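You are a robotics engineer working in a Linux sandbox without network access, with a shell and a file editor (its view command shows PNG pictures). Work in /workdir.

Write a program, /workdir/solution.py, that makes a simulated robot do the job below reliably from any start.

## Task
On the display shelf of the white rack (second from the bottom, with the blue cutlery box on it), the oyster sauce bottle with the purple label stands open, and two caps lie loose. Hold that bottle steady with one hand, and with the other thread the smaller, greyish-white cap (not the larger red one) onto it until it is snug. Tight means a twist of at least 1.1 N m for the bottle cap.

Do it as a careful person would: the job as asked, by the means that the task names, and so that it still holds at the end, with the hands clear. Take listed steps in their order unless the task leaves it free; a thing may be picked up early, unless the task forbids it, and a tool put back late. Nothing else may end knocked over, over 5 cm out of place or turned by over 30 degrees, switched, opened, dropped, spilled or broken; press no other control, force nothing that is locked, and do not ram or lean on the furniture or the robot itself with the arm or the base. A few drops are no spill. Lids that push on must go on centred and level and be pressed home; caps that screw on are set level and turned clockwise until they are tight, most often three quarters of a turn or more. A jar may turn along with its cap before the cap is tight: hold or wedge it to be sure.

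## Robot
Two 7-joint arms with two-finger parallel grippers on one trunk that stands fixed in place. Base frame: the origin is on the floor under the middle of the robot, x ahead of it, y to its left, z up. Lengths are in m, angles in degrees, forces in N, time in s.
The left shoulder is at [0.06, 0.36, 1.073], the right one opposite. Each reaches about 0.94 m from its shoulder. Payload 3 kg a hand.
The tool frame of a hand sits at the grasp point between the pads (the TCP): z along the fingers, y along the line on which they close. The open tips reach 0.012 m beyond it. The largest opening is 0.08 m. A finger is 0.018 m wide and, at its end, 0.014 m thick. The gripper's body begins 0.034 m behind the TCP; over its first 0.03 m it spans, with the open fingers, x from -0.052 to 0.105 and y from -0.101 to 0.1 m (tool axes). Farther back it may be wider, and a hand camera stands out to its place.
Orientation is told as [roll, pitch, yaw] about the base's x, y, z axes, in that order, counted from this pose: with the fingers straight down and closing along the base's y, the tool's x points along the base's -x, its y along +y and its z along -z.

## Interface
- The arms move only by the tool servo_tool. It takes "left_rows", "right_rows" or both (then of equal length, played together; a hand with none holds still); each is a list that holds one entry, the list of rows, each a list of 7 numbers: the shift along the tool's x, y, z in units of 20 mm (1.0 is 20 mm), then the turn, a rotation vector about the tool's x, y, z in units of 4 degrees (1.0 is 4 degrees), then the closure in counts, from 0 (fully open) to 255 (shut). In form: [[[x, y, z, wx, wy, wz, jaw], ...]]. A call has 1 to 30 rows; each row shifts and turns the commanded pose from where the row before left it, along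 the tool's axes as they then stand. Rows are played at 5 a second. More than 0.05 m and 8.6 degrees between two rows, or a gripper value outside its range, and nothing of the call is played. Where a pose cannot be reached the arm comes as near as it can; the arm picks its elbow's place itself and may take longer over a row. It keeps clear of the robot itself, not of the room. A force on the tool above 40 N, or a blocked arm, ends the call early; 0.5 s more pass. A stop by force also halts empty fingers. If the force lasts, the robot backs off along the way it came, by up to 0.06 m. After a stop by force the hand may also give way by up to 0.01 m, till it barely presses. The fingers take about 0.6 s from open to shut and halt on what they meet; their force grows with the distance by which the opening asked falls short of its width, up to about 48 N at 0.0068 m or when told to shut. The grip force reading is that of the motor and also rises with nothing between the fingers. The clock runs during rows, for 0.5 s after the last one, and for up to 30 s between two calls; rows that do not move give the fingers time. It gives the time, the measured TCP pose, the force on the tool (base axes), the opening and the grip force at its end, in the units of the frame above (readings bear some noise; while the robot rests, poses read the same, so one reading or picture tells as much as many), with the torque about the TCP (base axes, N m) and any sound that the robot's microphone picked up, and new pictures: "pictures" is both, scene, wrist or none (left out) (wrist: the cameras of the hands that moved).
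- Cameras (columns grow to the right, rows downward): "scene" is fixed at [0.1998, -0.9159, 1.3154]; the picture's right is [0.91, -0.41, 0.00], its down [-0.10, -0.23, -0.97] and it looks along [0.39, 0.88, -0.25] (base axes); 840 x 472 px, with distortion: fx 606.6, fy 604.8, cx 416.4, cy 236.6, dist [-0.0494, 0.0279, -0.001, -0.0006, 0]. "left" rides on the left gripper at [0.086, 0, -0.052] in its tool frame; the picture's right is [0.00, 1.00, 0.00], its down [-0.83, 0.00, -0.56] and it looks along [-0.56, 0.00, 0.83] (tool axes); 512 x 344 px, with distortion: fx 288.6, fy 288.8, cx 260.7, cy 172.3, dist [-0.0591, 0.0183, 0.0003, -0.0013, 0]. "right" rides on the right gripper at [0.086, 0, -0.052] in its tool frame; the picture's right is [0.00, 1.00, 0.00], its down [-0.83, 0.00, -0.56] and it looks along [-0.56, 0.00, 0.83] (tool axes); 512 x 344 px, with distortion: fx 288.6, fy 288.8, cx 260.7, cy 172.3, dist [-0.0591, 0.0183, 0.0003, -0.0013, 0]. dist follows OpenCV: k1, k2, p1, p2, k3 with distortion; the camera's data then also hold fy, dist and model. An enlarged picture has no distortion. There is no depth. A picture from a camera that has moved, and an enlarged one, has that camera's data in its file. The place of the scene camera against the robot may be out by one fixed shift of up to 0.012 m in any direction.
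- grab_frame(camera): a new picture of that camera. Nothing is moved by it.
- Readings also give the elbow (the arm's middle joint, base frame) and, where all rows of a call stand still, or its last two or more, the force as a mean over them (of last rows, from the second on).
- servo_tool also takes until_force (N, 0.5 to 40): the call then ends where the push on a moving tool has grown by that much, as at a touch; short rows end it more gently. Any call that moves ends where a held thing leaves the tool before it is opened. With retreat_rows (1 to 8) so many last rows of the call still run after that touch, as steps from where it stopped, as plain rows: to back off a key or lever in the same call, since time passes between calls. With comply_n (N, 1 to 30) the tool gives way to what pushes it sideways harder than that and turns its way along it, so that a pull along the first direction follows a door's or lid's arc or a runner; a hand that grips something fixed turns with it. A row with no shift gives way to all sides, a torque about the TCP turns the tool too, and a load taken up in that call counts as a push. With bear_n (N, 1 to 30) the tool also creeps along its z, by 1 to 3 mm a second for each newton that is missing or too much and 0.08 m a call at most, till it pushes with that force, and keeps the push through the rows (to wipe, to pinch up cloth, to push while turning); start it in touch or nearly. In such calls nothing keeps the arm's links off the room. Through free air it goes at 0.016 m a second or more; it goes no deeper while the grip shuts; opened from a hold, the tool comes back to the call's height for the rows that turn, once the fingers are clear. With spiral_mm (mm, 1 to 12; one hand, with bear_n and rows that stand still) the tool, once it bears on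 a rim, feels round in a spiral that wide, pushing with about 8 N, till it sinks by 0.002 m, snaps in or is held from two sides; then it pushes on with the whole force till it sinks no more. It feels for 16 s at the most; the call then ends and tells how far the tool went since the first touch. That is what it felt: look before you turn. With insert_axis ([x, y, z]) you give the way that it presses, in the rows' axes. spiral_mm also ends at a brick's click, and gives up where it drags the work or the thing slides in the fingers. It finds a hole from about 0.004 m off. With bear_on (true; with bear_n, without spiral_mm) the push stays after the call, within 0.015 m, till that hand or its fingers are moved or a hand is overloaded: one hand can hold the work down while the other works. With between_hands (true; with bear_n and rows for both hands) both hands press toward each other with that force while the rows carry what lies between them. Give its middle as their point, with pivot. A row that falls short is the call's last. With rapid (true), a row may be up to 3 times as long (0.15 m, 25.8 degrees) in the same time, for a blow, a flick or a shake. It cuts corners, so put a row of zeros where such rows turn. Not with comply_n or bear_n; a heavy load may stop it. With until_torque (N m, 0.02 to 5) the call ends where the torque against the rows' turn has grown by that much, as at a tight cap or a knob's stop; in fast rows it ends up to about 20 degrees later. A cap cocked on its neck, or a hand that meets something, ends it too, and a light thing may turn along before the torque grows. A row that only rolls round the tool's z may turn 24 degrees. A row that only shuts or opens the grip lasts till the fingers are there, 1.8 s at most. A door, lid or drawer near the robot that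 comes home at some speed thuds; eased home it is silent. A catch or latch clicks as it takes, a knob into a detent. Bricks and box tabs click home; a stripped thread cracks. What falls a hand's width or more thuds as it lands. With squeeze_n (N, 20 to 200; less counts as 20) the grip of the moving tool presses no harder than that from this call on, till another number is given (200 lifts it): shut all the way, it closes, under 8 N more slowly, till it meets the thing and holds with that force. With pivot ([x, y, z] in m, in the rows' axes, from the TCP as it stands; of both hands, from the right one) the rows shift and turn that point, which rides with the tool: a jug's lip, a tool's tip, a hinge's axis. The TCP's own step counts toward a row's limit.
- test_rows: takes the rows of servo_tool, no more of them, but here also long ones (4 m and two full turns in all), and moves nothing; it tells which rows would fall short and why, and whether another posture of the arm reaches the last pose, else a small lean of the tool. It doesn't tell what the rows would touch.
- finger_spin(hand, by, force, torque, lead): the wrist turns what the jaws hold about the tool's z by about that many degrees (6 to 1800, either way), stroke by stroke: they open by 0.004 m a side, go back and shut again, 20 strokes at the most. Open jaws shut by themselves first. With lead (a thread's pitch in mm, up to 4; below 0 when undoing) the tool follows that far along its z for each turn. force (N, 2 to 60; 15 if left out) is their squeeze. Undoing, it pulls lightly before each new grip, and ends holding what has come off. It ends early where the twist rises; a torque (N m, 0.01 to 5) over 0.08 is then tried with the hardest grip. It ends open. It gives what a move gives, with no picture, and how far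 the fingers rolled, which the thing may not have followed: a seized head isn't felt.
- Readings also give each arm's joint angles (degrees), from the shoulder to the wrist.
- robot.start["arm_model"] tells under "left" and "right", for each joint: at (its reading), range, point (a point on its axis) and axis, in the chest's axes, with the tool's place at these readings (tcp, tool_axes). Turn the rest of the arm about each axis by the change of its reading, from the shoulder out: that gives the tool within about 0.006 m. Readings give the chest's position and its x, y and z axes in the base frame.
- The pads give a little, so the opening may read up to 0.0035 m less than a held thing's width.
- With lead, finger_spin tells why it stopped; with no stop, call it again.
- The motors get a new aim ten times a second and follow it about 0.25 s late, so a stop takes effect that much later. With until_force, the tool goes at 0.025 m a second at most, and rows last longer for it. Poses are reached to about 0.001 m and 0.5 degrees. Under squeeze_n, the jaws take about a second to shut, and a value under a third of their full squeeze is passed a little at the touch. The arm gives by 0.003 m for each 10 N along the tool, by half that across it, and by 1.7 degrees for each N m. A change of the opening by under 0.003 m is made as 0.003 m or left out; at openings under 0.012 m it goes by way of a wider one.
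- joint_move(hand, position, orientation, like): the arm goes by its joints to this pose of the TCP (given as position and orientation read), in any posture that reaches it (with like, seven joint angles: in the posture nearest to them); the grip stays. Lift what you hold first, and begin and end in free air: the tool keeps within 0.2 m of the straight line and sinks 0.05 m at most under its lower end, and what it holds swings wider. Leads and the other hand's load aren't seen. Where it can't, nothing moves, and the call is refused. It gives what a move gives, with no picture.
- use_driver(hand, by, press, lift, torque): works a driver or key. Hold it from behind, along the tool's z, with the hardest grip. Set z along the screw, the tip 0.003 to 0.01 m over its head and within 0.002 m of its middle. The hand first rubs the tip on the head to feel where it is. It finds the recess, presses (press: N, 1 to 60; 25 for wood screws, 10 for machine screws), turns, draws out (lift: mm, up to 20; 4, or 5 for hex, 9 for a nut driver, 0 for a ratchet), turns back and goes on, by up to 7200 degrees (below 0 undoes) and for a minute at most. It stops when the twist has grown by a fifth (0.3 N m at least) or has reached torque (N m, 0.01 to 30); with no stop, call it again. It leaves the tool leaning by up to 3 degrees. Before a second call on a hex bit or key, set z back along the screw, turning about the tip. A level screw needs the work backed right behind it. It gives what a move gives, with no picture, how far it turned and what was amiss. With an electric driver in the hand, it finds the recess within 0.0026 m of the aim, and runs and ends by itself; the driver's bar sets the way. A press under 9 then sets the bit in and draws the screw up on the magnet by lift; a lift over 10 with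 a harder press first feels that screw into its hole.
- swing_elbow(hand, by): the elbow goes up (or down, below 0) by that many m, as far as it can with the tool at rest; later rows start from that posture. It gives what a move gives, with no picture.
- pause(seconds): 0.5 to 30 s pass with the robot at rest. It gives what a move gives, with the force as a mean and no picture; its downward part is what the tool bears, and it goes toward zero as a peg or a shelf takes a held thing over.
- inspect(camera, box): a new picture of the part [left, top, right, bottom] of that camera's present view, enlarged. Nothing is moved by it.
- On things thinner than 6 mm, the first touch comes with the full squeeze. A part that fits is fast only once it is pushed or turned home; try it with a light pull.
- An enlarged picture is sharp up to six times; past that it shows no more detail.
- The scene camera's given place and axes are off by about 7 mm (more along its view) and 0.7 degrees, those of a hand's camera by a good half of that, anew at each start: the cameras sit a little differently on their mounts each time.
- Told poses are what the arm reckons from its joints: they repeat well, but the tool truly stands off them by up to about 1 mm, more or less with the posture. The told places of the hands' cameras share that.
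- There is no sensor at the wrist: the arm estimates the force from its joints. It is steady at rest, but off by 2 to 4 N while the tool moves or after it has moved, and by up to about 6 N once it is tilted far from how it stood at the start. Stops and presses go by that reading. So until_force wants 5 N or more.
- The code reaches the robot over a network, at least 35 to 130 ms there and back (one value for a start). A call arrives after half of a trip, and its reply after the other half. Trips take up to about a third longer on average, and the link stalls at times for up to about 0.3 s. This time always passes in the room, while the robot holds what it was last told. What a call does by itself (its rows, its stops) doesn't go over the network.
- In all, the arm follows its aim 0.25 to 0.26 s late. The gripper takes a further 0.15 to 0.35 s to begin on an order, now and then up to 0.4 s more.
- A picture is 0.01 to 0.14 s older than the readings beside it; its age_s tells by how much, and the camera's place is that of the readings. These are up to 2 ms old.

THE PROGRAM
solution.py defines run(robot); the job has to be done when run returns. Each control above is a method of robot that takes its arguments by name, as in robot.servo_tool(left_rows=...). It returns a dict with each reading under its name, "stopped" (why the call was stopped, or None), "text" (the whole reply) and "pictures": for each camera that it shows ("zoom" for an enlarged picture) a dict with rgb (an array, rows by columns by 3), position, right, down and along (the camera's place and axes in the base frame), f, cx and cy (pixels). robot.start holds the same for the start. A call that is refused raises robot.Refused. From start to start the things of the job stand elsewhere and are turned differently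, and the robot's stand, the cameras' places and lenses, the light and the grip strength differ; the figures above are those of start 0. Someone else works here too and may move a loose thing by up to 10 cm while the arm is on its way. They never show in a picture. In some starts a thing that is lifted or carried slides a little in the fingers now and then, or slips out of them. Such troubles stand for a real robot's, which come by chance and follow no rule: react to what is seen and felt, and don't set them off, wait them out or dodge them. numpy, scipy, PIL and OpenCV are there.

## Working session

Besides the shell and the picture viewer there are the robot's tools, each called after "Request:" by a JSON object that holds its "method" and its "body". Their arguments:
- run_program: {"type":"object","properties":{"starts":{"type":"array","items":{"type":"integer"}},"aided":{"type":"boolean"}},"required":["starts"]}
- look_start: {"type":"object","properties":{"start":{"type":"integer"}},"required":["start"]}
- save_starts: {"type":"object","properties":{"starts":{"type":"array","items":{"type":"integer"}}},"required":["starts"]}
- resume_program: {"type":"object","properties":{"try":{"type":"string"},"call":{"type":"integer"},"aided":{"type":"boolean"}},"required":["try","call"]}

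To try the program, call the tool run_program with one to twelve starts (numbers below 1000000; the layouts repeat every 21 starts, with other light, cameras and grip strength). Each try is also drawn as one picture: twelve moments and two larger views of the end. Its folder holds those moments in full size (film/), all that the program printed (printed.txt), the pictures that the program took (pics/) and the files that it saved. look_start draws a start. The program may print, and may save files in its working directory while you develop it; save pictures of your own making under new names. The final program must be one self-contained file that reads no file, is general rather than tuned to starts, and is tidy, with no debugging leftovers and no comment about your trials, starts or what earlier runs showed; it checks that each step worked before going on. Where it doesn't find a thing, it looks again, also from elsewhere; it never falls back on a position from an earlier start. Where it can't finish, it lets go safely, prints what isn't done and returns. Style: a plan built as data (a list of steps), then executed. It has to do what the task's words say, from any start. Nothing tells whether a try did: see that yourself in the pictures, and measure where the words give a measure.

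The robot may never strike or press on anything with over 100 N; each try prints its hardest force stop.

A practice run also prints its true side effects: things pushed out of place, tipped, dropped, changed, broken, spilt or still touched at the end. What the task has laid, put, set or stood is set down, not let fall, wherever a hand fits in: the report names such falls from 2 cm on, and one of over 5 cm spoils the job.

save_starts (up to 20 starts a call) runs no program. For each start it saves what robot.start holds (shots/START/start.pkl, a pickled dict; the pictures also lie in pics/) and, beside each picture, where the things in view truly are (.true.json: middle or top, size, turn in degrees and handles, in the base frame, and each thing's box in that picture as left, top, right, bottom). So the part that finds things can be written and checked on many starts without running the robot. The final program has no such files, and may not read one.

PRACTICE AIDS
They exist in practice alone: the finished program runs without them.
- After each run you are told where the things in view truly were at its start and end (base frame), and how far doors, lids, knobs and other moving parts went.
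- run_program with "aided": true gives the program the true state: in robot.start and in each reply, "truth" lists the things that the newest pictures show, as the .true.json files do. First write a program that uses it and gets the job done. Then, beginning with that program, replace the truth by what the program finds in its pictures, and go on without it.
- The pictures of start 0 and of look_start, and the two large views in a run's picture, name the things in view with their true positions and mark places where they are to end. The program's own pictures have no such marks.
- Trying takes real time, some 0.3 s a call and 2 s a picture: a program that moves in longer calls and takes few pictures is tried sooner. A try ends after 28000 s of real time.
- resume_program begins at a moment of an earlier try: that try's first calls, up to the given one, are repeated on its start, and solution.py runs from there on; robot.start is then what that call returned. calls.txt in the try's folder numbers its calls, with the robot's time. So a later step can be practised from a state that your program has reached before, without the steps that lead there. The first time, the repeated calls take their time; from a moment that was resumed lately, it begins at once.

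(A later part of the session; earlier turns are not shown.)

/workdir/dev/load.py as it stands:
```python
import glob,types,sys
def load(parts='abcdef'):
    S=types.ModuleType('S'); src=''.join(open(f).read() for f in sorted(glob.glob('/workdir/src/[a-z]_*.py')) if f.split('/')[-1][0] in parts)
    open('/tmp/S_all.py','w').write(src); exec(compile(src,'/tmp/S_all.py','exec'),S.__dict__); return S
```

```bash
cd /workdir && cat src/e_job.py
```

```text
# ---------------------------------------------------------------- the steps of the job
HIGH, LOW = (1.2, 72), (0.93, 45)      # height and dip of a hand that looks into the bay
STATIONS = [(hand, side * across, level) for hand, side in (("left", 1), ("right", -1))
            for across, level in ((0.08, HIGH), (0.25, HIGH), (0.42, HIGH), (0.44, LOW), (0.12, LOW), (0.33, LOW))]
GAPS = {"neck": (0.027, 0.036), "body": (0.046, 0.057), "cap": (0.033, 0.042)}
SLID = 0.00065                         # the pads give this much more once the neck has slid half off them
NEAR_SHELF, WELL_ON_SHELF = -0.09, 0.045   # how far into the rack the bottle is
WRIST_SWEEP = (-185.0, 95.0)           # the part of the last joint's range that is used for turning
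# Heights of the TCP over the mouth: at which the cap is moved about, and at least when it lands on the rim.
CLEAR_OF_RIM, ON_RIM = 0.025, 0.011
ENTERED = 0.006                        # a cap that sinks this far past the rim is over the neck
# Offsets at which the cap is tried on the mouth. The fingers centre it along y, so they reach farther along x.
HOPS = sorted(([x + 0.00065 * (y != 0), y] for x, y in zip(*grid(0.0013 * np.arange(-4, 5), [0, 0.0011, -0.0011]))),
              key=lambda hop: np.hypot(hop[0], 1.5 * hop[1]))
HOP_ROUNDS = [[HOPS[0], [0.0045, 0], [-0.0045, 0]]] + [HOPS[:1] + HOPS[k:k + 4] for k in range(1, len(HOPS), 4)]
TIGHT, WELL_TIGHT, AMPLY_TIGHT = 1.1, 1.2, 1.4   # N m
CAPPED_GRIP = 0.004                    # the capped bottle is taken this much higher than the open one


def angle_between(a, b):
    return np.degrees(np.arctan2(np.linalg.norm(np.cross(a, b)), a @ b))


def swing_onto(a, b):
    """The shortest rotation that turns the direction a into b."""
    return from_rotvec(np.cross(a, b) / np.sinc(angle_between(a, b) / 180))


class Job:
    """What is known about the room and the work so far, and the steps that do the work."""

    def __init__(self, robot):
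        self.hands = Hands(robot)
        self.arms = {hand: Arm(hand, robot.start) for hand in OTHER}
        pictures = robot.start["pictures"]
        self.shifts = {hand: mount_shift(pictures[hand], self.hands.pose(hand)) for hand in OTHER}
        self.views = [View(pictures[hand], self.shifts[hand]) for hand in OTHER]
        self.scene = View(pictures["scene"], fingers=False)
        self.rack = self.planner = self.team = self.worker = self.holder = None
        self.foot = self.cap = None            # where the bottle and the cap were found on the shelf
        self.home = None                       # where the bottle stood when it was first taken
        self.bottle_is = self.cap_is = "on the shelf"
        self.in_holder = None                  # the bottle's mouth and axis in the holder's tool frame
        self.firm_gap = None                   # the worker's opening when it took the bottle
        self.cap_way = None
        self.way_back = []                     # poses by which the worker came to where it is
        self.surveys = 0

    # ------------------------------------------------------------ moving and looking
    def look(self, hand):
        return View(self.hands.call("grab_frame", camera=hand)["pictures"][hand], self.shifts[hand])

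    def holds(self, hand, part):
        return GAPS[part][0] < self.hands.gap(hand) < GAPS[part][1]

    def holds_top(self):
        return self.holds(self.worker, "neck") or self.holds(self.worker, "cap")

    def capped(self):
        return self.cap_is == "on the bottle"

    def mouth(self):
        """The held bottle's mouth and axis."""
        place, axes = self.hands.pose(self.holder)
        return place + axes @ self.in_holder[0], axes @ self.in_holder[1]

    def note_mouth(self, mouth, up):
        place, axes = self.hands.pose(self.holder)
        self.in_holder = (mouth - place) @ axes, up @ axes

    def body(self, hand):
        return self.planner.body(hand, self.hands.posture(hand))

    def obstacles(self, hand):
        """The other arm, and the bottle if that arm holds it."""
        if self.bottle_is == "in the holder":
            return joined(self.body(OTHER[hand]), bottle_balls(self.mouth()[0] - BOTTLE_HEIGHT * UP))
        return self.body(OTHER[hand])

    def path(self, hand, q, avoid=None):
        return self.planner.route(hand, self.hands.posture(hand), q, avoid or self.obstacles(hand))

    def travel(self, hand, goals):
        """Goes by the joints to the first of these postures that has a route; gives its number.

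        Wherever the arm strays from the route, that is planned anew.
        """
        for number, goal in enumerate(goals):
            for _ in range(5):
                path = self.path(hand, goal)
                if path is None:
                    break
                if self.hands.jump(self.arms[hand], path):
                    return number
        raise Trouble(f"the {hand} arm has no clear way")

    def steer(self, hand, poses):
        """Swings the elbow to where the arm goes best along these poses; gives that way's score."""
        poses = [self.hands.pose(hand)] + poses
        rise, score = self.planner.elbow_swing(hand, self.hands.posture(hand), poses, self.body(OTHER[hand]))
        if rise:
            self.hands.call("swing_elbow", hand=hand, by=float(rise))
        return score

    def glide(self, hand, poses, step=0.02, slack=0.006):
        """Moves the tool through poses in straight legs and makes sure that it got to the last."""
        for legs in (poses, poses[-1:]):
            stopped = self.hands.move(hand, legs, step)
            if stopped:
                raise Trouble(stopped)
            if np.linalg.norm(self.hands.pose(hand)[0] - poses[-1][0]) < slack:
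                return
        raise Trouble(f"the {hand} hand fell short of its aim")

    def check_way(self, poses):
        if self.steer(self.worker, poses) < -0.1:
            raise Trouble(f"the way of the {self.worker} arm is not clear")

    def advance(self, poses, step=0.02):
        """Moves the worker through these poses, keeping note of the way back."""
        for number, pose in enumerate(poses, 1):
            self.check_way(poses[number - 1:])
            self.way_back.insert(0, self.hands.pose(self.worker))
            self.glide(self.worker, [pose], step, 0.006 if number == len(poses) else 0.015)

    def withdraw(self):
        """Takes the worker back the way it came."""
        while self.way_back:
            self.steer(self.worker, self.way_back)
            self.glide(self.worker, self.way_back[:1], slack=0.015)
            del self.way_back[0]

    def stand_off(self, hand):
        """Draws an open hand straight back from the bottle."""
        self.glide(hand, [backed(self.hands.pose(hand), STAND_OFF)], slack=0.03)

    def take_stock(self):
        """After a setback, notes what is no longer between the fingers; tells whether the work can go on."""
        self.hands.settle()
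        if self.worker and not self.holds_top():
            self.hands.open(self.worker)
            if self.cap_is == "in the worker":
                self.cap_is = "on the shelf"
            if self.bottle_is == "in the worker":
                q, pose = self.hands.posture(self.worker), self.hands.pose(self.worker)
                self.bottle_is = "on the shelf" if self.rack.local(pose[0])[0] > 0 else "lost"
                self.way_back = self.planner.retreat(self.worker, q, pose, self.team.carry.poses[3:]).poses
        if self.bottle_is == "in the holder" and not self.holds(self.holder, "body"):
            self.bottle_is = "lost"
        return self.bottle_is != "lost"

    def tour(self, hands):
        """Pictures of the bay from stations before it; each new tour stands a little elsewhere."""
        aside = (0, 0.07, -0.07)[self.surveys % 3]
        self.surveys += 1
        views = []
        for hand, across, (height, dip) in sorted(STATIONS, key=lambda station: station[0] != self.worker):
            hand = hand if hand in hands else OTHER[hand]
            spot = self.rack.axes @ [self.rack.origin @ self.rack.axes[:, 0] - 0.1, across + aside, height]
            path = self.planner.station(hand, self.hands.posture(hand), spot, dip, self.obstacles(hand))
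            if path:
                self.hands.jump(self.arms[hand], path)
                if np.linalg.norm(self.hands.pose(hand)[0] - self.arms[hand].tool(path[-1])[0]) < 0.02:
                    views.append(self.look(hand))
                    views[-1].hide(*self.obstacles(hand))
        if len(views) < 2:
            raise Trouble("there is no room to look at the shelf")
        return views

    def wrist_room(self, way):
        """How far the worker's wrist can still roll: clockwise for way 1, back for way -1."""
        mirror = self.arms[self.worker].mirror
        return mirror * (WRIST_SWEEP[int(way * mirror > 0)] - self.hands.posture(self.worker)[6])

    def roll_into_line(self):
        """How far the worker has to roll clockwise to close along the holder's fingers."""
        return (bearing(self.hands.pose(self.worker)[1][:, 1]) - bearing(self.hands.pose(self.holder)[1][:, 2])) % 180

    # ------------------------------------------------------------ finding
    def find_rack(self):
        yaw = find_yaw(self.views)
        front = find_front(self.views + [self.scene], yaw)
        if front is None:
            for hand in OTHER:
                place, axes = self.hands.pose(hand)
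                self.glide(hand, [(place - 0.04 * X, axes @ turn(2, -25 * self.arms[hand].mirror))])
                self.views.append(self.look(hand))
            raise Trouble("the rack's front was not seen")
        self.rack = Rack(yaw, front, 5.0)
        self.planner = Planner(self.arms, self.rack)

    def back_off(self):
        """Draws each hand straight away from the rack till it has room to move freely."""
        for hand in OTHER:
            q, (place, axes) = self.hands.posture(hand), self.hands.pose(hand)
            way = [(place - by * self.rack.axes[:, 0], axes) for by in np.arange(0, 0.13, 0.02)]
            trail, _ = self.arms[hand].follow(q, way)
            best = np.minimum(self.planner.score(hand, trail[1:], self.obstacles(hand)), 1.3).argmax()
            if best:
                self.glide(hand, [way[best]])

    def survey(self):
        self.stand_back()
        views = self.tour(OTHER)
        yaw = find_yaw(views + self.views)
        front = find_front(views, yaw)
        left = None if front is None else find_left_post(views + [self.scene], yaw, front)
        if left is None:
            raise Trouble("the rack's posts were not seen")
        rack = Rack(yaw, front, left)
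        self.foot, self.cap = find_bottle(views, rack), find_cap(views, rack)
        if self.foot is None or self.cap is None:
            raise Trouble(f"the {'bottle' if self.foot is None else 'grey cap'} was not seen on the shelf")
        rack.fill(find_clutter(views, rack, self.foot), self.cap)
        self.rack, self.planner = rack, Planner(self.arms, rack)

    # ------------------------------------------------------------ the bottle
    def take_places(self):
        team = None
        for enough in np.arange(0.56, 0.3, -0.02):
            team = self.planner.teamwork(self.foot, self.cap, team)
            if team and team.score > enough:
                break
        if team is None:
            raise Trouble("no way was found to bring the bottle out")
        self.team, self.worker, self.holder = team, team.worker, team.holder
        goals = {self.holder: team.hold.trail[-1], self.worker: team.carry.entry.trail[-1]}
        holder_first = (self.path(self.holder, goals[self.holder])
                        and self.path(self.worker, goals[self.worker], self.planner.body(self.holder, goals[self.holder])))
        for hand in goals if holder_first else reversed(goals):
            self.travel(hand, [goals[hand]])

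    def reach_bottle(self):
        """Goes up to the bottle's neck in short stages, looking each time whether it still stands there."""
        poses, foot = self.team.carry.poses, None
        way_in = self.team.carry.entry.poses[::-1] + [backed(poses[0], 0.05)]
        self.steer(self.worker, way_in + poses)
        for stage in sweep(way_in, 0.06, 20):
            self.advance([stage])
            distance = np.linalg.norm(stage[0] - poses[0][0])
            view = self.look(self.worker) if distance < 0.3 else None
            seen = view and find_bottle([view], self.rack)
            if seen is None:
                continue
            if np.linalg.norm(seen - self.foot) < 0.018 + 0.06 * distance:
                foot = seen if distance < 0.15 else foot
            elif view.shows(seen + np.outer(CONE_HEIGHTS, UP)):
                raise Trouble("the bottle is no longer where it was")
        if foot is None:
            raise Trouble("the bottle was not seen from near by")
        self.shift_carry(foot)
        self.advance([backed(poses[0], 0.04), poses[0]], 0.01)

    def shift_carry(self, foot):
        """Shifts the bottle's way to begin at this foot, for as many of its legs as the arm's reach allows."""
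        poses, q = self.team.carry.poses, self.hands.posture(self.worker)
        for count in range(len(poses) - 1, 1, -1):
            shifted = [(place + foot - self.foot, axes) for place, axes in poses[:count]] + poses[count:]
            if self.planner.run(self.worker, q, [self.hands.pose(self.worker)] + shifted)[1] > LEAST:
                break
        poses[:], self.foot = shifted, foot

    def grip_top(self):
        """Shuts the worker's fingers on the bottle's neck, or on the cap once that is on it."""
        self.hands.shut(self.worker)
        if not self.holds(self.worker, "cap" if self.capped() else "neck"):
            self.hands.release(self.worker)
            raise Trouble("the fingers did not get the top of the bottle")
        self.bottle_is, self.way_back, self.firm_gap = "in the worker", [], self.hands.gap(self.worker)

    def lift_bottle(self, grip):
        self.grip_top()
        self.glide(self.worker, [raised(grip, LIFT)], 0.005)

    def set_bottle_down(self):
        pose = self.hands.pose(self.worker)
        self.hands.move(self.worker, [raised(pose, SHELF_Z + NECK_GRIP - 0.012 - pose[0][2])], 0.002, until_force=8)
        self.hands.release(self.worker)

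    def retake_bottle(self):
        """Stands the bottle down, looks where it is and takes it anew."""
        self.set_bottle_down()
        place, axes = self.hands.pose(self.worker)
        self.glide(self.worker, [backed((place, axes), 0.06)], 0.01, slack=0.03)
        foot = find_bottle([self.look(self.worker)], self.rack, self.capped(), FAINT)
        if foot is None or np.linalg.norm((foot - place)[:2]) > 0.06:
            raise Trouble("the bottle slipped from the fingers")
        grip = self.top_grip((foot + NECK_GRIP * UP - PAD_AHEAD * axes[:, 2], axes))
        self.glide(self.worker, [backed(grip, 0.04), grip], 0.01)
< truncated lines 292-315 >
...ose) for pose in self.team.carry.poses[1:]]
        stages = poses[:1] + sweep(poses, 0.05, 15)
        places = np.array([place for place, _ in stages])
        depths = self.rack.local(places)[:, 0]
        at = np.linalg.norm(places - self.hands.pose(self.worker)[0], axis=-1).argmin()
        for _ in range(len(stages) + 24):
            ahead = range(at + 1, len(stages)) if outward else range(at - 1, -1, -1)
            if not ahead:
                return
            if not self.slid():
                count = next(n for n, k in enumerate(ahead, 1) if depths[k] > NEAR_SHELF or k == ahead[-1])
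                self.carry_on([stages[k] for k in ahead], count)
                at = ahead[count - 1]
                continue
            safe = max((k for k in range(at + 1) if depths[k] > WELL_ON_SHELF), default=0)
            if safe < at and self.holds_top():
                self.glide(self.worker, [raised(pose, LIFT) for pose in stages[safe:at + 1][::-1]], 0.01, slack=0.015)
                at = safe
            self.retake_bottle()
        raise Trouble("the bottle keeps sliding in the fingers")

    def bring_bottle(self):
        self.lift_bottle(self.team.carry.poses[0])
        self.home = self.foot if self.home is None else self.home
        self.carry(outward=True)
        if not self.holds_top():
            raise Trouble("the bottle slipped from the fingers")

    def hand_over(self):
        grip, wait = self.team.hold.poses
        self.steer(self.holder, [grip])
        stopped = self.hands.move(self.holder, [grip], 0.01)
        if not stopped:
            self.hands.shut(self.holder)
        if not self.holds(self.holder, "body"):
            self.hands.release(self.holder)
            self.glide(self.holder, [wait], slack=0.03)
            raise Trouble(stopped or "the holding hand did not get the bottle")
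        self.note_mouth(self.team.bench + BOTTLE_HEIGHT * UP, UP)
        self.hands.release(self.worker)
        self.bottle_is, self.way_back = "in the holder", [backed(self.hands.pose(self.worker), STAND_OFF)]

    def hover(self, height):
        """Brings the upright worker over the held bottle."""
        mouth = self.team.bench + BOTTLE_HEIGHT * UP
        place, axes = self.hands.pose(self.worker)
        if axes[2, 2] > -0.98 or np.linalg.norm(place - mouth) > 0.13:
            self.withdraw()
            screws = self.planner.screwing(self.worker, self.team.bench, self.body(self.holder))
            self.travel(self.worker, [screw.q for screw in screws])
        place, axes = self.hands.pose(self.worker)
        axes = swing_onto(axes[:, 2], -UP) @ axes
        self.glide(self.worker, [(place * [1, 1, 0] + (mouth + height) * UP, axes), (mouth + height * UP, axes)], 0.01)
        self.way_back = []

    def true_up(self):
        """Measures the held bottle from four sides and has the holder stand it upright at the bench."""
        if self.bottle_is != "in the holder":
            return
        aim, height = self.team.bench + BOTTLE_HEIGHT * UP, HOVER
        for _ in range(4):
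            self.hover(height)
            views = []
            for share in (None, 1 / 3, 1 / 2, 1):
                self.hands.roll(self.worker, self.wrist_room(1) if share is None else share * self.wrist_room(-1), rests=2)
                views.append(self.look(self.worker))
            place, axes = self.hands.pose(self.holder)
            seen = find_held_bottle(views, place + PAD_AHEAD * axes[:, 2], self.mouth()[0], self.capped())
            if seen is None:
                height += 0.015
                continue
            self.note_mouth(*seen)
            mouth, up = seen
            if angle_between(up, UP) < 3 and np.linalg.norm(mouth - aim) < 0.005:
                return
            swing = swing_onto(up, UP)
            self.glide(self.holder, [(aim - swing @ (mouth - place), swing @ axes)], 0.005)
        raise Trouble("the bottle was not seen upright in the holding hand")

    # ------------------------------------------------------------ the cap
    def lay_cap(self):
        """Lays the cap back where it was taken, if the worker holds it."""
        self.withdraw()
        if self.cap_is == "in the worker":
            self.travel(self.worker, [self.cap_way.trail[-1]])
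            self.advance(self.cap_way.poses[-2:0:-1])
            self.set_cap_down(self.cap_way.poses[0])

    def lower_to(self, pose, touch):
        """Eases the worker down to this pose, or till it touches with that force."""
        self.advance([raised(pose, 0.012)], 0.01)
        self.hands.move(self.worker, [pose], 0.002, until_force=touch)

    def set_cap_down(self, grip):
        self.lower_to(raised(grip, -0.001), 6)
        self.hands.release(self.worker)
        self.cap_is, self.cap = "on the shelf", grip[0] * [1, 1, 0] + SHELF_Z * UP
        self.withdraw()

    def seek_cap(self):
        """Looks for the cap anew, unless its place is known."""
        self.lay_cap()
        if self.cap is None:
            self.cap = find_cap(self.tour([self.worker]), self.rack)
        if self.cap is None:
            raise Trouble("the grey cap was not seen on the shelf")

    def reach_cap(self):
        """Goes over the cap and looks at it; gives the pose in which to grip it."""
        cap, self.cap = self.cap, None
        ways = self.planner.any_cap_ways(self.worker, cap, self.obstacles(self.worker))
        self.cap_way = way = ways[self.travel(self.worker, [way.trail[-1] for way in ways])]
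        self.steer(self.worker, way.poses[-2::-1])
        self.advance(way.poses[-2:0:-1])
        seen = find_cap([self.look(self.worker)], self.rack, cap)
        if seen is None or np.linalg.norm(seen - cap) > 0.02:
            self.cap = seen
            raise Trouble("the cap is no longer where it was")
        return cap_pose(seen, way.poses[0][1])

    def pinch_cap(self):
        self.hands.shut(self.worker, 20)
        if not self.holds(self.worker, "cap"):
            self.hands.release(self.worker)
            raise Trouble("the fingers did not get the cap")

    def take_cap(self, may_shift=True):
        """Takes the cap after two grips at right angles, which bring it onto the tool's axis.

        Where there is no room for that, the cap is first shifted to a place nearer the shelf's edge.
        """
        grip = self.reach_cap()
        quarter, nearer = self.cap_way.quarter, None
        if may_shift and not quarter:
            nearer = self.planner.cap_move(self.worker, self.hands.posture(self.worker), grip, self.obstacles(self.worker))
        if nearer is None and grip[1][2, 2] > -0.999:
            raise Trouble("the cap cannot be taken level")
        self.advance([raised(grip, 0.03)], 0.01)
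        self.lower_to(grip, 10)
        if quarter:
            self.hands.roll(self.worker, quarter)
            self.pinch_cap()
            self.hands.release(self.worker, 0.06)
            self.hands.roll(self.worker, -quarter)
        self.pinch_cap()
        self.cap_way.poses[0], self.cap_is = grip, "in the worker"
        if nearer is None:
            self.withdraw()
            return
        there = cap_pose(nearer, grip[1])
        self.glide(self.worker, [raised(grip, 0.02)], 0.01)
        self.way_back = [raised(there, 0.035)] + self.cap_way.poses[2:]
        self.glide(self.worker, [raised(there, 0.02)], 0.01)
        self.set_cap_down(there)
        self.take_cap(may_shift=False)

    def over_mouth(self, height, offset=(0, 0)):
        """The worker's pose on the bottle's axis, this high over the mouth."""
        mouth, up = self.mouth()
        axes = self.hands.pose(self.worker)[1]
        axes = swing_onto(axes[:, 2], -up) @ axes
        return mouth + height * up + axes[:, :2] @ offset, axes

    def touch_down(self, offset):
        """Lowers the cap till it bears on something; gives the TCP's height over the mouth."""
        self.glide(self.worker, [self.over_mouth(CLEAR_OF_RIM, offset)], 0.01)
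        self.hands.move(self.worker, [self.over_mouth(-0.004, offset)], 0.002, until_force=6)
        if not self.holds(self.worker, "cap"):
            raise Trouble("the cap slipped from the fingers")
        mouth, up = self.mouth()
        return (self.hands.pose(self.worker)[0] - mouth) @ up

    def set_cap(self):
        """Tries the cap round the middle of the mouth till it sinks well below where it lands on the rim.

        A miss may tilt the bottle in the holder's fingers, so it is measured anew after every few.
        """
        landings = [ON_RIM] * 2
        for offsets in HOP_ROUNDS:
            if not self.holds(self.worker, "cap"):
                raise Trouble("the cap slipped from the fingers")
            self.true_up()
            self.hands.roll(self.worker, self.roll_into_line())
            self.way_back = [self.over_mouth(HOVER)]
            for offset in offsets:
                landings.append(self.touch_down(offset))
                if landings[-1] < sorted(landings)[-2] - ENTERED:
                    self.cap_is, self.way_back = "on the bottle", []
                    return
                self.glide(self.worker, [self.over_mouth(CLEAR_OF_RIM, offset)], 0.005)
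        raise Trouble("the cap does not go over the neck")

    def twist(self):
        """The twist between the hands about the bottle's axis, as the arms read it."""
        return (self.hands.torque(self.worker) - self.hands.torque(self.holder)) @ self.mouth()[1] / 2

    def regrip(self, roll, squeeze):
        """Takes the cap on the bottle anew; gives the twist that is read while the fingers are open."""
        self.hands.release(self.worker, 0.05)
        self.hands.roll(self.worker, roll)
        self.glide(self.worker, [self.over_mouth(0)], 0.005)
        self.hands.roll(self.worker, 2, rests=2)
        idle = self.twist()
        self.hands.shut(self.worker, squeeze)
        if not self.holds(self.worker, "cap"):
            raise Trouble("the fingers did not get the cap on the bottle")
        return idle

    def run_down(self):
        """Turns the cap clockwise under a light push till it meets its seat."""
        for _ in range(6):
            if self.hands.roll(self.worker, self.wrist_room(1), 10, bear_n=5, until_torque=0.35):
                return
            self.regrip(self.wrist_room(-1), 20)
        raise Trouble("the cap turns without end")

    def tighten(self):
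        """Turns the cap in short strokes of the hardest grip, closing along the holder's fingers."""
        peaks = np.zeros(1)
        while len(peaks) < 15 and peaks.max() < AMPLY_TIGHT and (peaks > WELL_TIGHT).sum() < 2 and (peaks > 0.6).sum() < 6:
            rolls = self.roll_into_line() - 27 + np.arange(-360, 361, 180)
            fitting = rolls[(rolls > self.wrist_room(-1) - 5) & (rolls < self.wrist_room(1) - 50)]
            idle = self.regrip(min(fitting, key=abs), 200)
            twists = [0.0]
            while len(twists) < 14 and twists[-1] < AMPLY_TIGHT and self.holds(self.worker, "cap"):
                self.hands.roll(self.worker, 4, rests=2)
                twists.append(self.twist() - idle)
            peaks = np.append(peaks, max(twists))
        if peaks.max() < TIGHT:
            raise Trouble(f"the twist reached only {peaks.max():.2f} N m")
        print(f"The cap took a twist of {peaks.max():.2f} N m.")

    # ------------------------------------------------------------ putting things back
    def free_worker(self):
        """Lets go of the cap: on the bottle, or else back on the shelf."""
        if self.capped() and self.bottle_is == "in the holder":
            self.hands.release(self.worker)
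        self.lay_cap()

    def take_back(self):
        if self.bottle_is != "in the holder":
            return
        grip = self.top_grip(self.team.carry.poses[-1])
        self.travel(self.worker, [self.team.carry.away[-1]])
        self.advance([backed(grip, 0.05), grip], 0.01)
        self.grip_top()
        self.hands.release(self.holder)
        self.stand_off(self.holder)

    def stand_back(self):
        """Stands the bottle where it was taken, if the worker holds it, and draws that hand out of the rack."""
        if self.bottle_is == "in the worker":
            self.carry(outward=False)
            self.set_bottle_down()
            self.bottle_is, self.way_back = "on the shelf", self.team.carry.entry.poses[1:]
            self.stand_off(self.worker)
            self.views = [self.look(self.worker)]
        self.withdraw()

    def check_bottle(self):
        if self.home is None:
            return
        seen = find_bottle(self.views, self.rack, self.capped(), FAINT)
        if seen is None:
            seen = find_bottle(self.tour(OTHER), self.rack, self.capped())
        if seen is None or np.linalg.norm(seen - self.home) > 0.04:
            raise Trouble("the bottle was not seen standing there")


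# Each step: what it does, how, and the step at which to go on if it fails.
WORK = [("find the rack", Job.find_rack, "find the rack"),
        ("draw the hands back from the rack", Job.back_off, None),
        ("find the bottle and the cap", Job.survey, "find the bottle and the cap"),
        ("bring the arms into place", Job.take_places, "find the bottle and the cap"),
        ("reach for the bottle", Job.reach_bottle, "find the bottle and the cap"),
        ("bring the bottle out", Job.bring_bottle, "find the bottle and the cap"),
        ("hold the bottle steady", Job.hand_over, "find the bottle and the cap"),
        ("find the cap", Job.seek_cap, "find the cap"),
        ("pick up the cap", Job.take_cap, "find the cap"),
        ("set the cap on the bottle", Job.set_cap, "find the cap"),
        ("run the cap down its thread", Job.run_down, None),
        ("tighten the cap", Job.tighten, None)]
TIDYING = [("let go of the cap", Job.free_worker, "let go of the cap"),
           ("hold the bottle upright", Job.true_up, "take the bottle back"),
           ("take the bottle back", Job.take_back, "let go of the cap"),
           ("stand the bottle back", Job.stand_back, "stand the bottle back"),
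           ("make sure that the bottle is in its place", Job.check_bottle, None)]
MOST_SETBACKS = 7


def execute(job, steps):
    """Does the steps in their order; gives the names of those that are not done."""
    names = [name for name, _, _ in steps]
    index = setbacks = 0
    while index < len(steps):
        name, action, again = steps[index]
        try:
            action(job)
            index += 1
        except Trouble as trouble:
            print(f"Could not {name}: {trouble}")
            setbacks += 1
            if not job.take_stock() or again is None or setbacks > MOST_SETBACKS:
                break
            index = names.index(again)
    return names[index:]


def run(robot):
    job = Job(robot)
    undone = execute(job, WORK) + execute(job, TIDYING)
    print("Not done: " + "; ".join(undone) if undone else "The cap is tight and the bottle stands in its place.")
```

```bash
cd /workdir && cp -r src /tmp/src_052 && cat src/a_geom.py src/d_move.py && sed -n 285,320p src/e_job.py
```

```text
"""Screws the small grey cap onto the open oyster sauce bottle on the display shelf.

The shelf above leaves no room for an upright hand over the bottle. So one hand (the
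worker) brings the bottle out by its neck and gives it to the other (the holder), which
holds it steady while the worker fetches the cap and screws it on. Then the worker takes
the bottle back and stands it where it stood.
"""
from types import SimpleNamespace

import cv2
import numpy as np
from scipy import ndimage, optimize
from scipy.spatial.transform import Rotation

# ---------------------------------------------------------------- sizes (m)
SHELF_Z = 0.800          # top of the display shelf
CEILING_Z = 1.186        # lower edge of the next shelf
BAY_WIDTH = 1.12         # between the front posts
BAY_DEPTH = 0.49
BOTTLE_RADIUS, BOTTLE_HEIGHT = 0.027, 0.181
NECK_GRIP = 0.170        # heights on the bottle at which the hands take it
BODY_GRIP = 0.060
CAP_RADIUS, CAP_HEIGHT = 0.019, 0.014
PAD_AHEAD = 0.003        # the middle of the pads lies this far beyond the TCP
FULL_GAP = 0.08

X, Y, UP = np.eye(3)
OTHER = {"left": "right", "right": "left"}


class Trouble(Exception):
    """A step did not work and cannot be made good."""


# ---------------------------------------------------------------- poses
def turn(axis, degrees):
    """Rotation matrices about x, y or z (axis 0, 1 or 2) for an array of angles."""
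    angle = np.radians(degrees)
    i, j = (axis + 1) % 3, (axis + 2) % 3
    out = np.zeros(np.shape(angle) + (3, 3))
    out[..., axis, axis] = 1
    out[..., i, i] = out[..., j, j] = np.cos(angle)
    out[..., j, i] = np.sin(angle)
    out[..., i, j] = -out[..., j, i]
    return out


def apply(rot, vec):
    return (rot @ np.asarray(vec, float)[..., None])[..., 0]


def transposed(rot):
    return np.swapaxes(rot, -1, -2)


def unit(vec):
    return vec / np.linalg.norm(vec, axis=-1, keepdims=True)


def wrap(degrees):
    return (degrees + 180) % 360 - 180


def rotvec(rot):
    return Rotation.from_matrix(rot.reshape(-1, 3, 3)).as_rotvec().reshape(rot.shape[:-1])


def from_rotvec(vec):
    return Rotation.from_rotvec(vec.reshape(-1, 3)).as_matrix().reshape(vec.shape + (3,))


def heading_of(yaw):
    return turn(2, yaw)[..., 0]


def bearing(vec):
    return np.degrees(np.arctan2(vec[..., 1], vec[..., 0]))


def aimed(yaw, dip):
    """Tool axes with the fingers pointing along yaw and dip degrees down, camera on top."""
    return turn(2, yaw) @ turn(1, dip) @ np.array([[0.0, 0, 1], [0, -1, 0], [1, 0, 0]])


FINGERS_DOWN = np.diag([-1.0, 1, -1])


def axes_of(orientation):
    roll, pitch, yaw = orientation
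    return turn(2, yaw) @ turn(1, pitch) @ turn(0, roll) @ FINGERS_DOWN


def orientation_of(axes):
    rot = axes @ FINGERS_DOWN
    yaw = bearing(rot[:, 0]) if np.hypot(rot[0, 0], rot[1, 0]) > 1e-6 else 0.0
    rest = turn(2, -yaw) @ rot
    roll, pitch = np.degrees([np.arctan2(-rest[1, 2], rest[1, 1]), np.arctan2(-rest[2, 0], rest[0, 0])])
    return [float(roll), float(pitch), float(yaw)]


def sweep(poses, step=0.02, swing=5.0):
    """Poses (place, axes) in small steps along straight legs; the first pose is left out."""
    out = []
    for (p0, r0), (p1, r1) in zip(poses, poses[1:]):
        spin = rotvec(transposed(r0) @ r1)
        size = max(np.linalg.norm(p1 - p0, axis=-1).max() / step,
                   np.degrees(np.linalg.norm(spin, axis=-1).max()) / swing)
        count = max(1, int(np.ceil(size)))
        out += [(p0 + (p1 - p0) * t, r0 @ from_rotvec(spin * t)) for t in np.arange(1, count + 1) / count]
    return out


# ---------------------------------------------------------------- the arms
UPPER_ARM = np.array([0.0825, 0, 0.316])
FOREARM = np.array([-0.0825, 0, 0.384])
WRIST_OFFSET, HAND_LENGTH = 0.088, 0.207
STRAIGHT_ELBOW = np.degrees(np.arctan(0.0825 / 0.316) + np.arctan(0.0825 / 0.384))
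LEVERS = np.array([1, 1, 1, 0.3, 0.3, 0.3])      # weighs the tool's turns against its shifts
SHUNNED = np.array([17.2] * 6 + [0])             # how far the servo tries to keep each joint from its stops

# Balls that cover the right arm, as link, x, y, z, radius. The left arm is its mirror image.
BALLS = np.array(
    [(1, 0, 0, 0, .07), (1, 0, .07, 0, .062), (1, 0, 0, .08, .062), (1, 0, 0, .16, .06),
     (2, -.0825, 0, -.09, .06), (2, -.04, .03, -.04, .06), (2, 0, .06, 0, .06),
     (3, 0, 0, 0, .058), (3, 0, -.06, 0, .06), (3, -.065, -.025, .04, .06), (3, -.0825, 0, .1, .06),
     (4, 0, 0, -.22, .06), (4, 0, .04, -.17, .05), (4, 0, .075, -.12, .038), (4, 0, .085, -.07, .042),
     (4, 0, .08, 0, .054), (4, 0, .03, 0, .054),
     (5, 0, 0, 0, .056), (5, -.045, 0, -.01, .05), (5, -.088, 0, -.04, .052), (5, -.088, 0, .02, .048),
     (6, 0, 0, -.135, .048), (6, 0, -.066, -.125, .028), (6, 0, .065, -.115, .022),
     (6, .098, 0, -.069, .026), (6, .06, 0, -.09, .014), (6, -.036, 0, -.056, .021)]
    + [(6, 0, y, z, .026) for y in np.linspace(-.079, .079, 6) for z in (-.058, -.08)]
    + [(6, 0, y, z, .012) for z in (-.018, 0) for y in (-.05, .05)])
BALL_LINK, BALL_RADIUS = BALLS[:, 0].astype(int), BALLS[:, 4]
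HAND_SLACK = np.where(BALL_LINK == 6, 0.008, 0.0)   # the hand's way is known better than the arm's
TIP_RISE = np.outer(np.arange(len(BALLS)) >= len(BALLS) - 2, 0.018 * UP)   # the fingertips may come down to the shelf


class Arm:
    """Kinematics of one arm. Postures are arrays of seven joint readings in degrees."""

    def __init__(self, hand, start):
        model = start["arm_model"][hand]
        self.hand = hand
        self.mirror = 1 if hand == "right" else -1
        self.shoulder = np.array(start["chest position"]) + model["point"][0]
        self.low, self.high = np.array(model["range"]).T

    def links(self, q):
        """Origins and axes of the seven links; the last is the tool."""
        q = np.asarray(q, float)
        rots = []
        for k in range(7):
            joint = turn(1, q[..., k]) if k % 2 else turn(2, self.mirror * q[..., k])
            rots.append(rots[-1] @ joint if rots else joint)
        elbow = self.shoulder + rots[2] @ UPPER_ARM
        wrist = elbow + rots[3] @ FOREARM
        tcp = wrist - WRIST_OFFSET * rots[5][..., 0] + HAND_LENGTH * rots[6][..., 2]
        shoulder = np.broadcast_to(self.shoulder, elbow.shape)
        return np.stack([shoulder, shoulder, elbow, elbow, wrist, wrist, tcp], -2), np.stack(rots, -3)

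    def tool(self, q):
        origins, rots = self.links(q)
        return origins[..., 6, :], rots[..., 6, :, :]

    def balls(self, q):
        origins, rots = self.links(q)
        return origins[..., BALL_LINK, :] + apply(rots[..., BALL_LINK, :, :], BALLS[:, 1:4] * [1, self.mirror, 1])

    def postures(self, places, axes, spacing=10.0):
        """All postures for these tool poses, and for each the number of its pose."""
        last = np.arange(self.low[6] + 4, self.high[6], spacing)
        which = np.repeat(np.arange(len(places)), len(last))
        q7 = np.tile(last, len(places))
        r6 = axes[which] @ turn(2, -self.mirror * q7)
        wrist = places[which] - HAND_LENGTH * r6[..., 2] + WRIST_OFFSET * r6[..., 0]
        back = apply(transposed(r6), self.shoulder - wrist)
        a, b = np.linalg.norm(UPPER_ARM), np.linalg.norm(FOREARM)
        found = []
        with np.errstate(invalid="ignore"):
            q4 = STRAIGHT_ELBOW + np.degrees(np.arccos(((back ** 2).sum(-1) - a * a - b * b) / (2 * a * b)))
            seen = -(turn(1, -q4) @ UPPER_ARM + FOREARM)
            spread = np.arccos(seen[:, 2] / np.hypot(back[:, 0], back[:, 2]))
            for wrist_side in (1, -1):
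                q6 = wrap(np.degrees(np.arctan2(-back[:, 0], back[:, 2]) + wrist_side * spread) - 90) + 90
                q5 = wrap(np.where(seen[:, 0] < 0, 180, 0) - bearing(apply(turn(1, q6), back)))
                r3 = r6 @ turn(1, -q6) @ turn(2, -q5) @ turn(1, -q4)
                for side in (1, -1):
                    q1 = bearing(side * r3[:, :, 2])
                    q2 = side * np.degrees(np.arccos(r3[:, 2, 2]))
                    q3 = bearing(side * r3[:, 2, :] * [-1, 1, 1])
                    m = self.mirror
                    found.append(np.stack([m * q1, q2, m * q3, q4, m * q5, q6, q7], -1))
        q, which = np.concatenate(found), np.tile(which, 4)
        good = ((q > self.low) & (q < self.high)).all(-1)
        return q[good], which[good]

    def rates(self, q):
        """The tool's pose, and how it shifts and turns with each joint."""
        origins, rots = self.links(q)
        tcp = origins[..., 6, :]
        pins = np.stack([rots[..., k, :, 1] if k % 2 else self.mirror * rots[..., k, :, 2] for k in range(7)], -2)
        levers = tcp[..., None, :] - origins[..., [0, 0, 0, 3, 4, 4, 6], :]
        return tcp, rots[..., 6, :, :], np.concatenate([np.cross(pins, levers), pins], -1)

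    def self_motion(self, q):
        """The change of the joints, of length one, that leaves the tool at rest."""
        return np.linalg.svd(self.rates(q)[2])[0][..., -1]

    def follow(self, q, poses):
        """The postures that the servo goes through along these poses, and how sure that is (1 is sure).

        The servo moves the joints as little as it can, but swings the elbow to keep them off their stops.
        Near a singular posture it may take either of two branches.
        """
        q = np.array(q, float)
        trail, sure = [q], 9.0
        for place, axes in poses:
            q = np.clip(q, self.low + SHUNNED, self.high - SHUNNED)
            for _ in range(3):
                tcp, now, rates = self.rates(q)
                error = np.concatenate([place - tcp, rotvec(axes @ transposed(now))], -1)
                square = transposed(rates) @ rates + 1e-5 * np.eye(6)
                q = q + np.clip(np.degrees(rates @ np.linalg.solve(square, error[..., None]))[..., 0], -30, 30)
            weakest = np.sqrt(np.linalg.eigvalsh(square * LEVERS * LEVERS[:, None])[..., 0])
            sure = np.minimum(sure, np.where(np.linalg.norm(error, axis=-1) < 0.002, weakest / 0.02 - 1, -1))
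            trail.append(q)
        return np.stack(trail, -2), sure

    def leeway(self, q):
        """By how many degrees postures are clear of where the arm swings its elbow of itself."""
        return (np.minimum(q - self.low, self.high - q) - SHUNNED).min(-1)

    def ease(self, q):
        """How far postures are from joint stops and full stretch: 1 is ample, 0 is at the limit."""
        stops = np.minimum(q - self.low, self.high - q).min(-1)
        return np.minimum((stops - 3) / 12, (q[..., 3] - STRAIGHT_ELBOW) / 22)


# ---------------------------------------------------------------- driving the robot
ROW_SHIFT, ROW_TURN, MOST_ROWS = 0.02, 4.0, 30


class Hands:
    """The robot's controls, with the newest readings and each gripper's present order."""

    def __init__(self, robot):
        self.robot = robot
        self.now = dict(robot.start)
        self.jaw = {"left": 0, "right": 0}

    def call(self, control, **arguments):
        try:
            reply = getattr(self.robot, control)(**arguments)
        except self.robot.Refused as refusal:
            raise Trouble(f"{control} was refused: {refusal}") from refusal
        self.now.update(reply)
        return reply

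    def pose(self, hand):
        return np.array(self.now[hand + "_position"]), axes_of(self.now[hand + "_orientation"])

    def posture(self, hand):
        return np.array(self.now[hand + "_joint angles"])

    def gap(self, hand):
        return self.now[hand + "_finger_gap"]

    def torque(self, hand):
        return np.array(self.now[hand + "_torque"])

    def play(self, hand, rows, **options):
        """Plays rows without their jaw values; tells why the tool was stopped, if it was."""
        rows = [[float(value) for value in row] + [self.jaw[hand]] for row in rows]
        for first in range(0, len(rows), MOST_ROWS):
            stopped = self.call("servo_tool", **{hand + "_rows": [rows[first:first + MOST_ROWS]]}, **options)["stopped"]
            if stopped:
                return stopped
        return None

    def move(self, hand, poses, step=0.02, **options):
        """Moves the tool through poses in straight legs."""
        trail = [self.pose(hand)]
        trail += sweep(trail + list(poses), step)
        return self.play(hand, [[*r0.T @ (p1 - p0) / ROW_SHIFT, *np.degrees(rotvec(r0.T @ r1)) / ROW_TURN]
                                for (p0, r0), (p1, r1) in zip(trail, trail[1:])], **options)

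    def roll(self, hand, degrees, step=20.0, rests=0, **options):
        """Turns the tool about its own axis, clockwise as it looks."""
        count = int(abs(degrees) / step) + 1
        return self.play(hand, [[0] * 5 + [degrees / count / ROW_TURN]] * count + [[0] * 6] * rests, **options)

    def settle(self):
        """Gives fingers that have lost their hold the time to show it."""
        self.call("pause", seconds=1)

    def open(self, hand, gap=FULL_GAP):
        self.jaw[hand] = int(round(255 * (1 - gap / FULL_GAP)))
        self.play(hand, np.zeros((4, 6)))

    def release(self, hand, gap=FULL_GAP):
        """Opens by degrees, so that what was held does not go along with a finger."""
        held = self.gap(hand)
        for width in (held - 0.0005, held + 0.0035, held + 0.0085, gap):
            self.open(hand, np.clip(width, 0, gap))

    def shut(self, hand, squeeze=200):
        self.jaw[hand] = 255
        self.play(hand, np.zeros((6, 6)), squeeze_n=squeeze)

    def take_posture(self, arm, like):
        place, axes = arm.tool(like)
        return self.call("joint_move", hand=arm.hand, position=place.tolist(),
                         orientation=orientation_of(axes), like=like.tolist())["stopped"]

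    def jump(self, arm, path):
        """Goes by the joints along a path of postures, in short legs; tells whether the arm kept to it."""
        for start, end in zip(path, path[1:]):
            for like in np.linspace(start, end, int(np.abs(end - start).max() / 30) + 2)[1:]:
                before = self.posture(arm.hand)
                try:
                    stopped = self.take_posture(arm, like)
                except Trouble:
                    return False
                if stopped:
                    self.take_posture(arm, before)
                    raise Trouble(stopped)
                if np.linalg.norm(arm.balls(self.posture(arm.hand)) - arm.balls(like), axis=-1).max() > 0.05:
                    return False
        return True
        place, axes = self.hands.pose(self.worker)
        self.glide(self.worker, [backed((place, axes), 0.06)], 0.01, slack=0.03)
        foot = find_bottle([self.look(self.worker)], self.rack, self.capped(), FAINT)
        if foot is None or np.linalg.norm((foot - place)[:2]) > 0.06:
            raise Trouble("the bottle slipped from the fingers")
        grip = self.top_grip((foot + NECK_GRIP * UP - PAD_AHEAD * axes[:, 2], axes))
        self.glide(self.worker, [backed(grip, 0.04), grip], 0.01)
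        self.lift_bottle(grip)

    def top_grip(self, pose):
        return raised(pose, CAPPED_GRIP * self.capped())

    def slid(self):
        return self.firm_gap - self.hands.gap(self.worker) > SLID

    def carry_on(self, poses, count):
        """Takes the bottle through the first few poses of this way, or as far as it stays in the fingers."""
        self.check_way(poses)
        try:
            self.glide(self.worker, poses[:count], 0.01 if count == 1 else 0.02, 0.006 if count == len(poses) else 0.015)
        except Trouble:
            self.hands.settle()
            if not self.slid():
                raise

    def carry(self, outward):
        """Carries the bottle to the bench or back, in short stages while it is near the shelf.

        Whenever it has slid in the fingers, it is stood down well within the shelf's edge and taken anew.
        """
        poses = [self.top_grip(pose) for pose in self.team.carry.poses[1:]]
        stages = poses[:1] + sweep(poses, 0.05, 15)
        places = np.array([place for place, _ in stages])
        depths = self.rack.local(places)[:, 0]
        at = np.linalg.norm(places - self.hands.pose(self.worker)[0], axis=-1).argmin()
        for _ in range(len(stages) + 24):
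```

```bash
cd /workdir && ls dev | tr '\n' ' '; cat dev/pp.sh; cat dev/t30.py; cat dev/t55.py; ls dev/*route*
```

```text
S_follow.py cmpq.py draw.py exp1.py exp10.py exp11.py exp12.py exp13.py exp14.py exp15.py exp2.py exp3.py exp4.py exp5.py exp6.py exp7.py exp8.py exp9.py exp_common.py heights.py held.py held2.py held3.py held4.py hops.py kin.py known.py lastpics.py layouts.json lg.sh lg2.sh load.py m.png m.py mk.sh mkds.py mont.py mont2.py moved.py ns.py ns2.py ns3.py ns4.py ns5.py ns6.py ns7.py ns8.py ns9.py ortho.png ortho.py ortho_p.py ov.py ovb.py pp.sh racks.py rp.py scene_0.png scene_12.png scene_16.png scene_20.png scene_4.png scene_8.png sing.py slide.py sph.py sv.py t1.py t10.py t11.py t12.py t13.py t14.py t15.py t16.py t17.py t18.py t19.py t2.py t20.py t21.py t22.py t23.py t24.py t25.py t26.py t27.py t28.py t3.py t30.py t31.py t32.py t33.py t34.py t35.py t36.py t37.py t38.py t39.py t4.py t40.py t41.py t42.py t43.py t44.py t45.py t46.py t47.py t48.py t49.py t5.py t50.py t51.py t52.py t53.py t54.py t55.py t6.py t7.py t8.py t9.py tclut.py tdeep.py tplan.py trace.py troute.py tsee.py tw.py tw2.py wrist_0.png wrist_14.png wrist_7.png #!/bin/bash
# usage: pp.sh script "args A" "args B"
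cd /workdir/dev; OMP_NUM_THREADS=1 python3 $1 $2 > /tmp/p1.txt 2>&1 & OMP_NUM_THREADS=1 python3 $1 $3 > /tmp/p2.txt 2>&1; wait; cat /tmp/p1.txt /tmp/p2.txt
import sys,time,pickle,numpy as np
from tclut import *
np.set_printoptions(suppress=True,linewidth=200,precision=2)
want=list(map(int,sys.argv[1:]))
for lay in want:
    X=[x for x in D if x['s']%21==lay and x['name'].endswith('.0')][-1:]
    for x in X:
        rack=rack_of(x); foot=x['d']['foot']; cap=x['d']['cap']
        rack.fill(S.find_clutter(views_of(x),rack,foot),cap); P=S.Planner(arms,rack); out=[]; T=None
        for k in range(4):
            t=time.time(); T=P.teamwork(foot,cap,T); out.append('%s %.0fs'%(T and '%.2f'%T.score,time.time()-t))
            if T and T.score>.55: break
        print(lay,x['name'],out,T and (T.worker,T.bench,len(T.carry.poses)),flush=True)
import pickle,numpy as np,glob,os,sys,re
from load import load
S=load('abc'); np.set_printoptions(suppress=True,linewidth=200,precision=2)
st=pickle.load(open('/workdir/shots/15/start.pkl','rb')); arms={h:S.Arm(h,st) for h in S.OTHER}
for R in sorted(glob.glob('/workdir/runs/'+sys.argv[1]+'_start*/')):
    pk=sorted(glob.glob(R+'survey*.pkl'))
    if not pk or not os.path.exists(R+'calls.pkl'): continue
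    d=pickle.load(open(pk[-1],'rb')); o=d['origin']@S.turn(2,d['yaw']); rack=S.Rack(d['yaw'],o[0],o[1])
    f=open(R+'calls.pkl','rb'); worst={}
    while True:
        try: n,control,a,before,after,stopped=pickle.load(f)
        except EOFError: break
        if n<4: continue
        for h in arms:
            q0,q1=before[h][0],after[h][0]
            if np.abs(q0-q1).max()<1: continue
            q=np.linspace(q0,q1,8) if control=='joint_move' else q1[None]
            c=arms[h].balls(q); room=(rack.from_frame(c+S.TIP_RISE)-S.BALL_RADIUS)[:,4:]
            k=np.unravel_index(room.argmin(),room.shape); w=(round(room[k]*1000),n,h[0],int(k[1])+4,rack.local(c[k[0],k[1]+4]))
            if control not in worst or w[0]<worst[control][0]: worst[control]=w
    print(R[14:-1],*['%s %s'%(k[:5],v) for k,v in worst.items() if k!='swing_elbow'])
dev/troute.py
```

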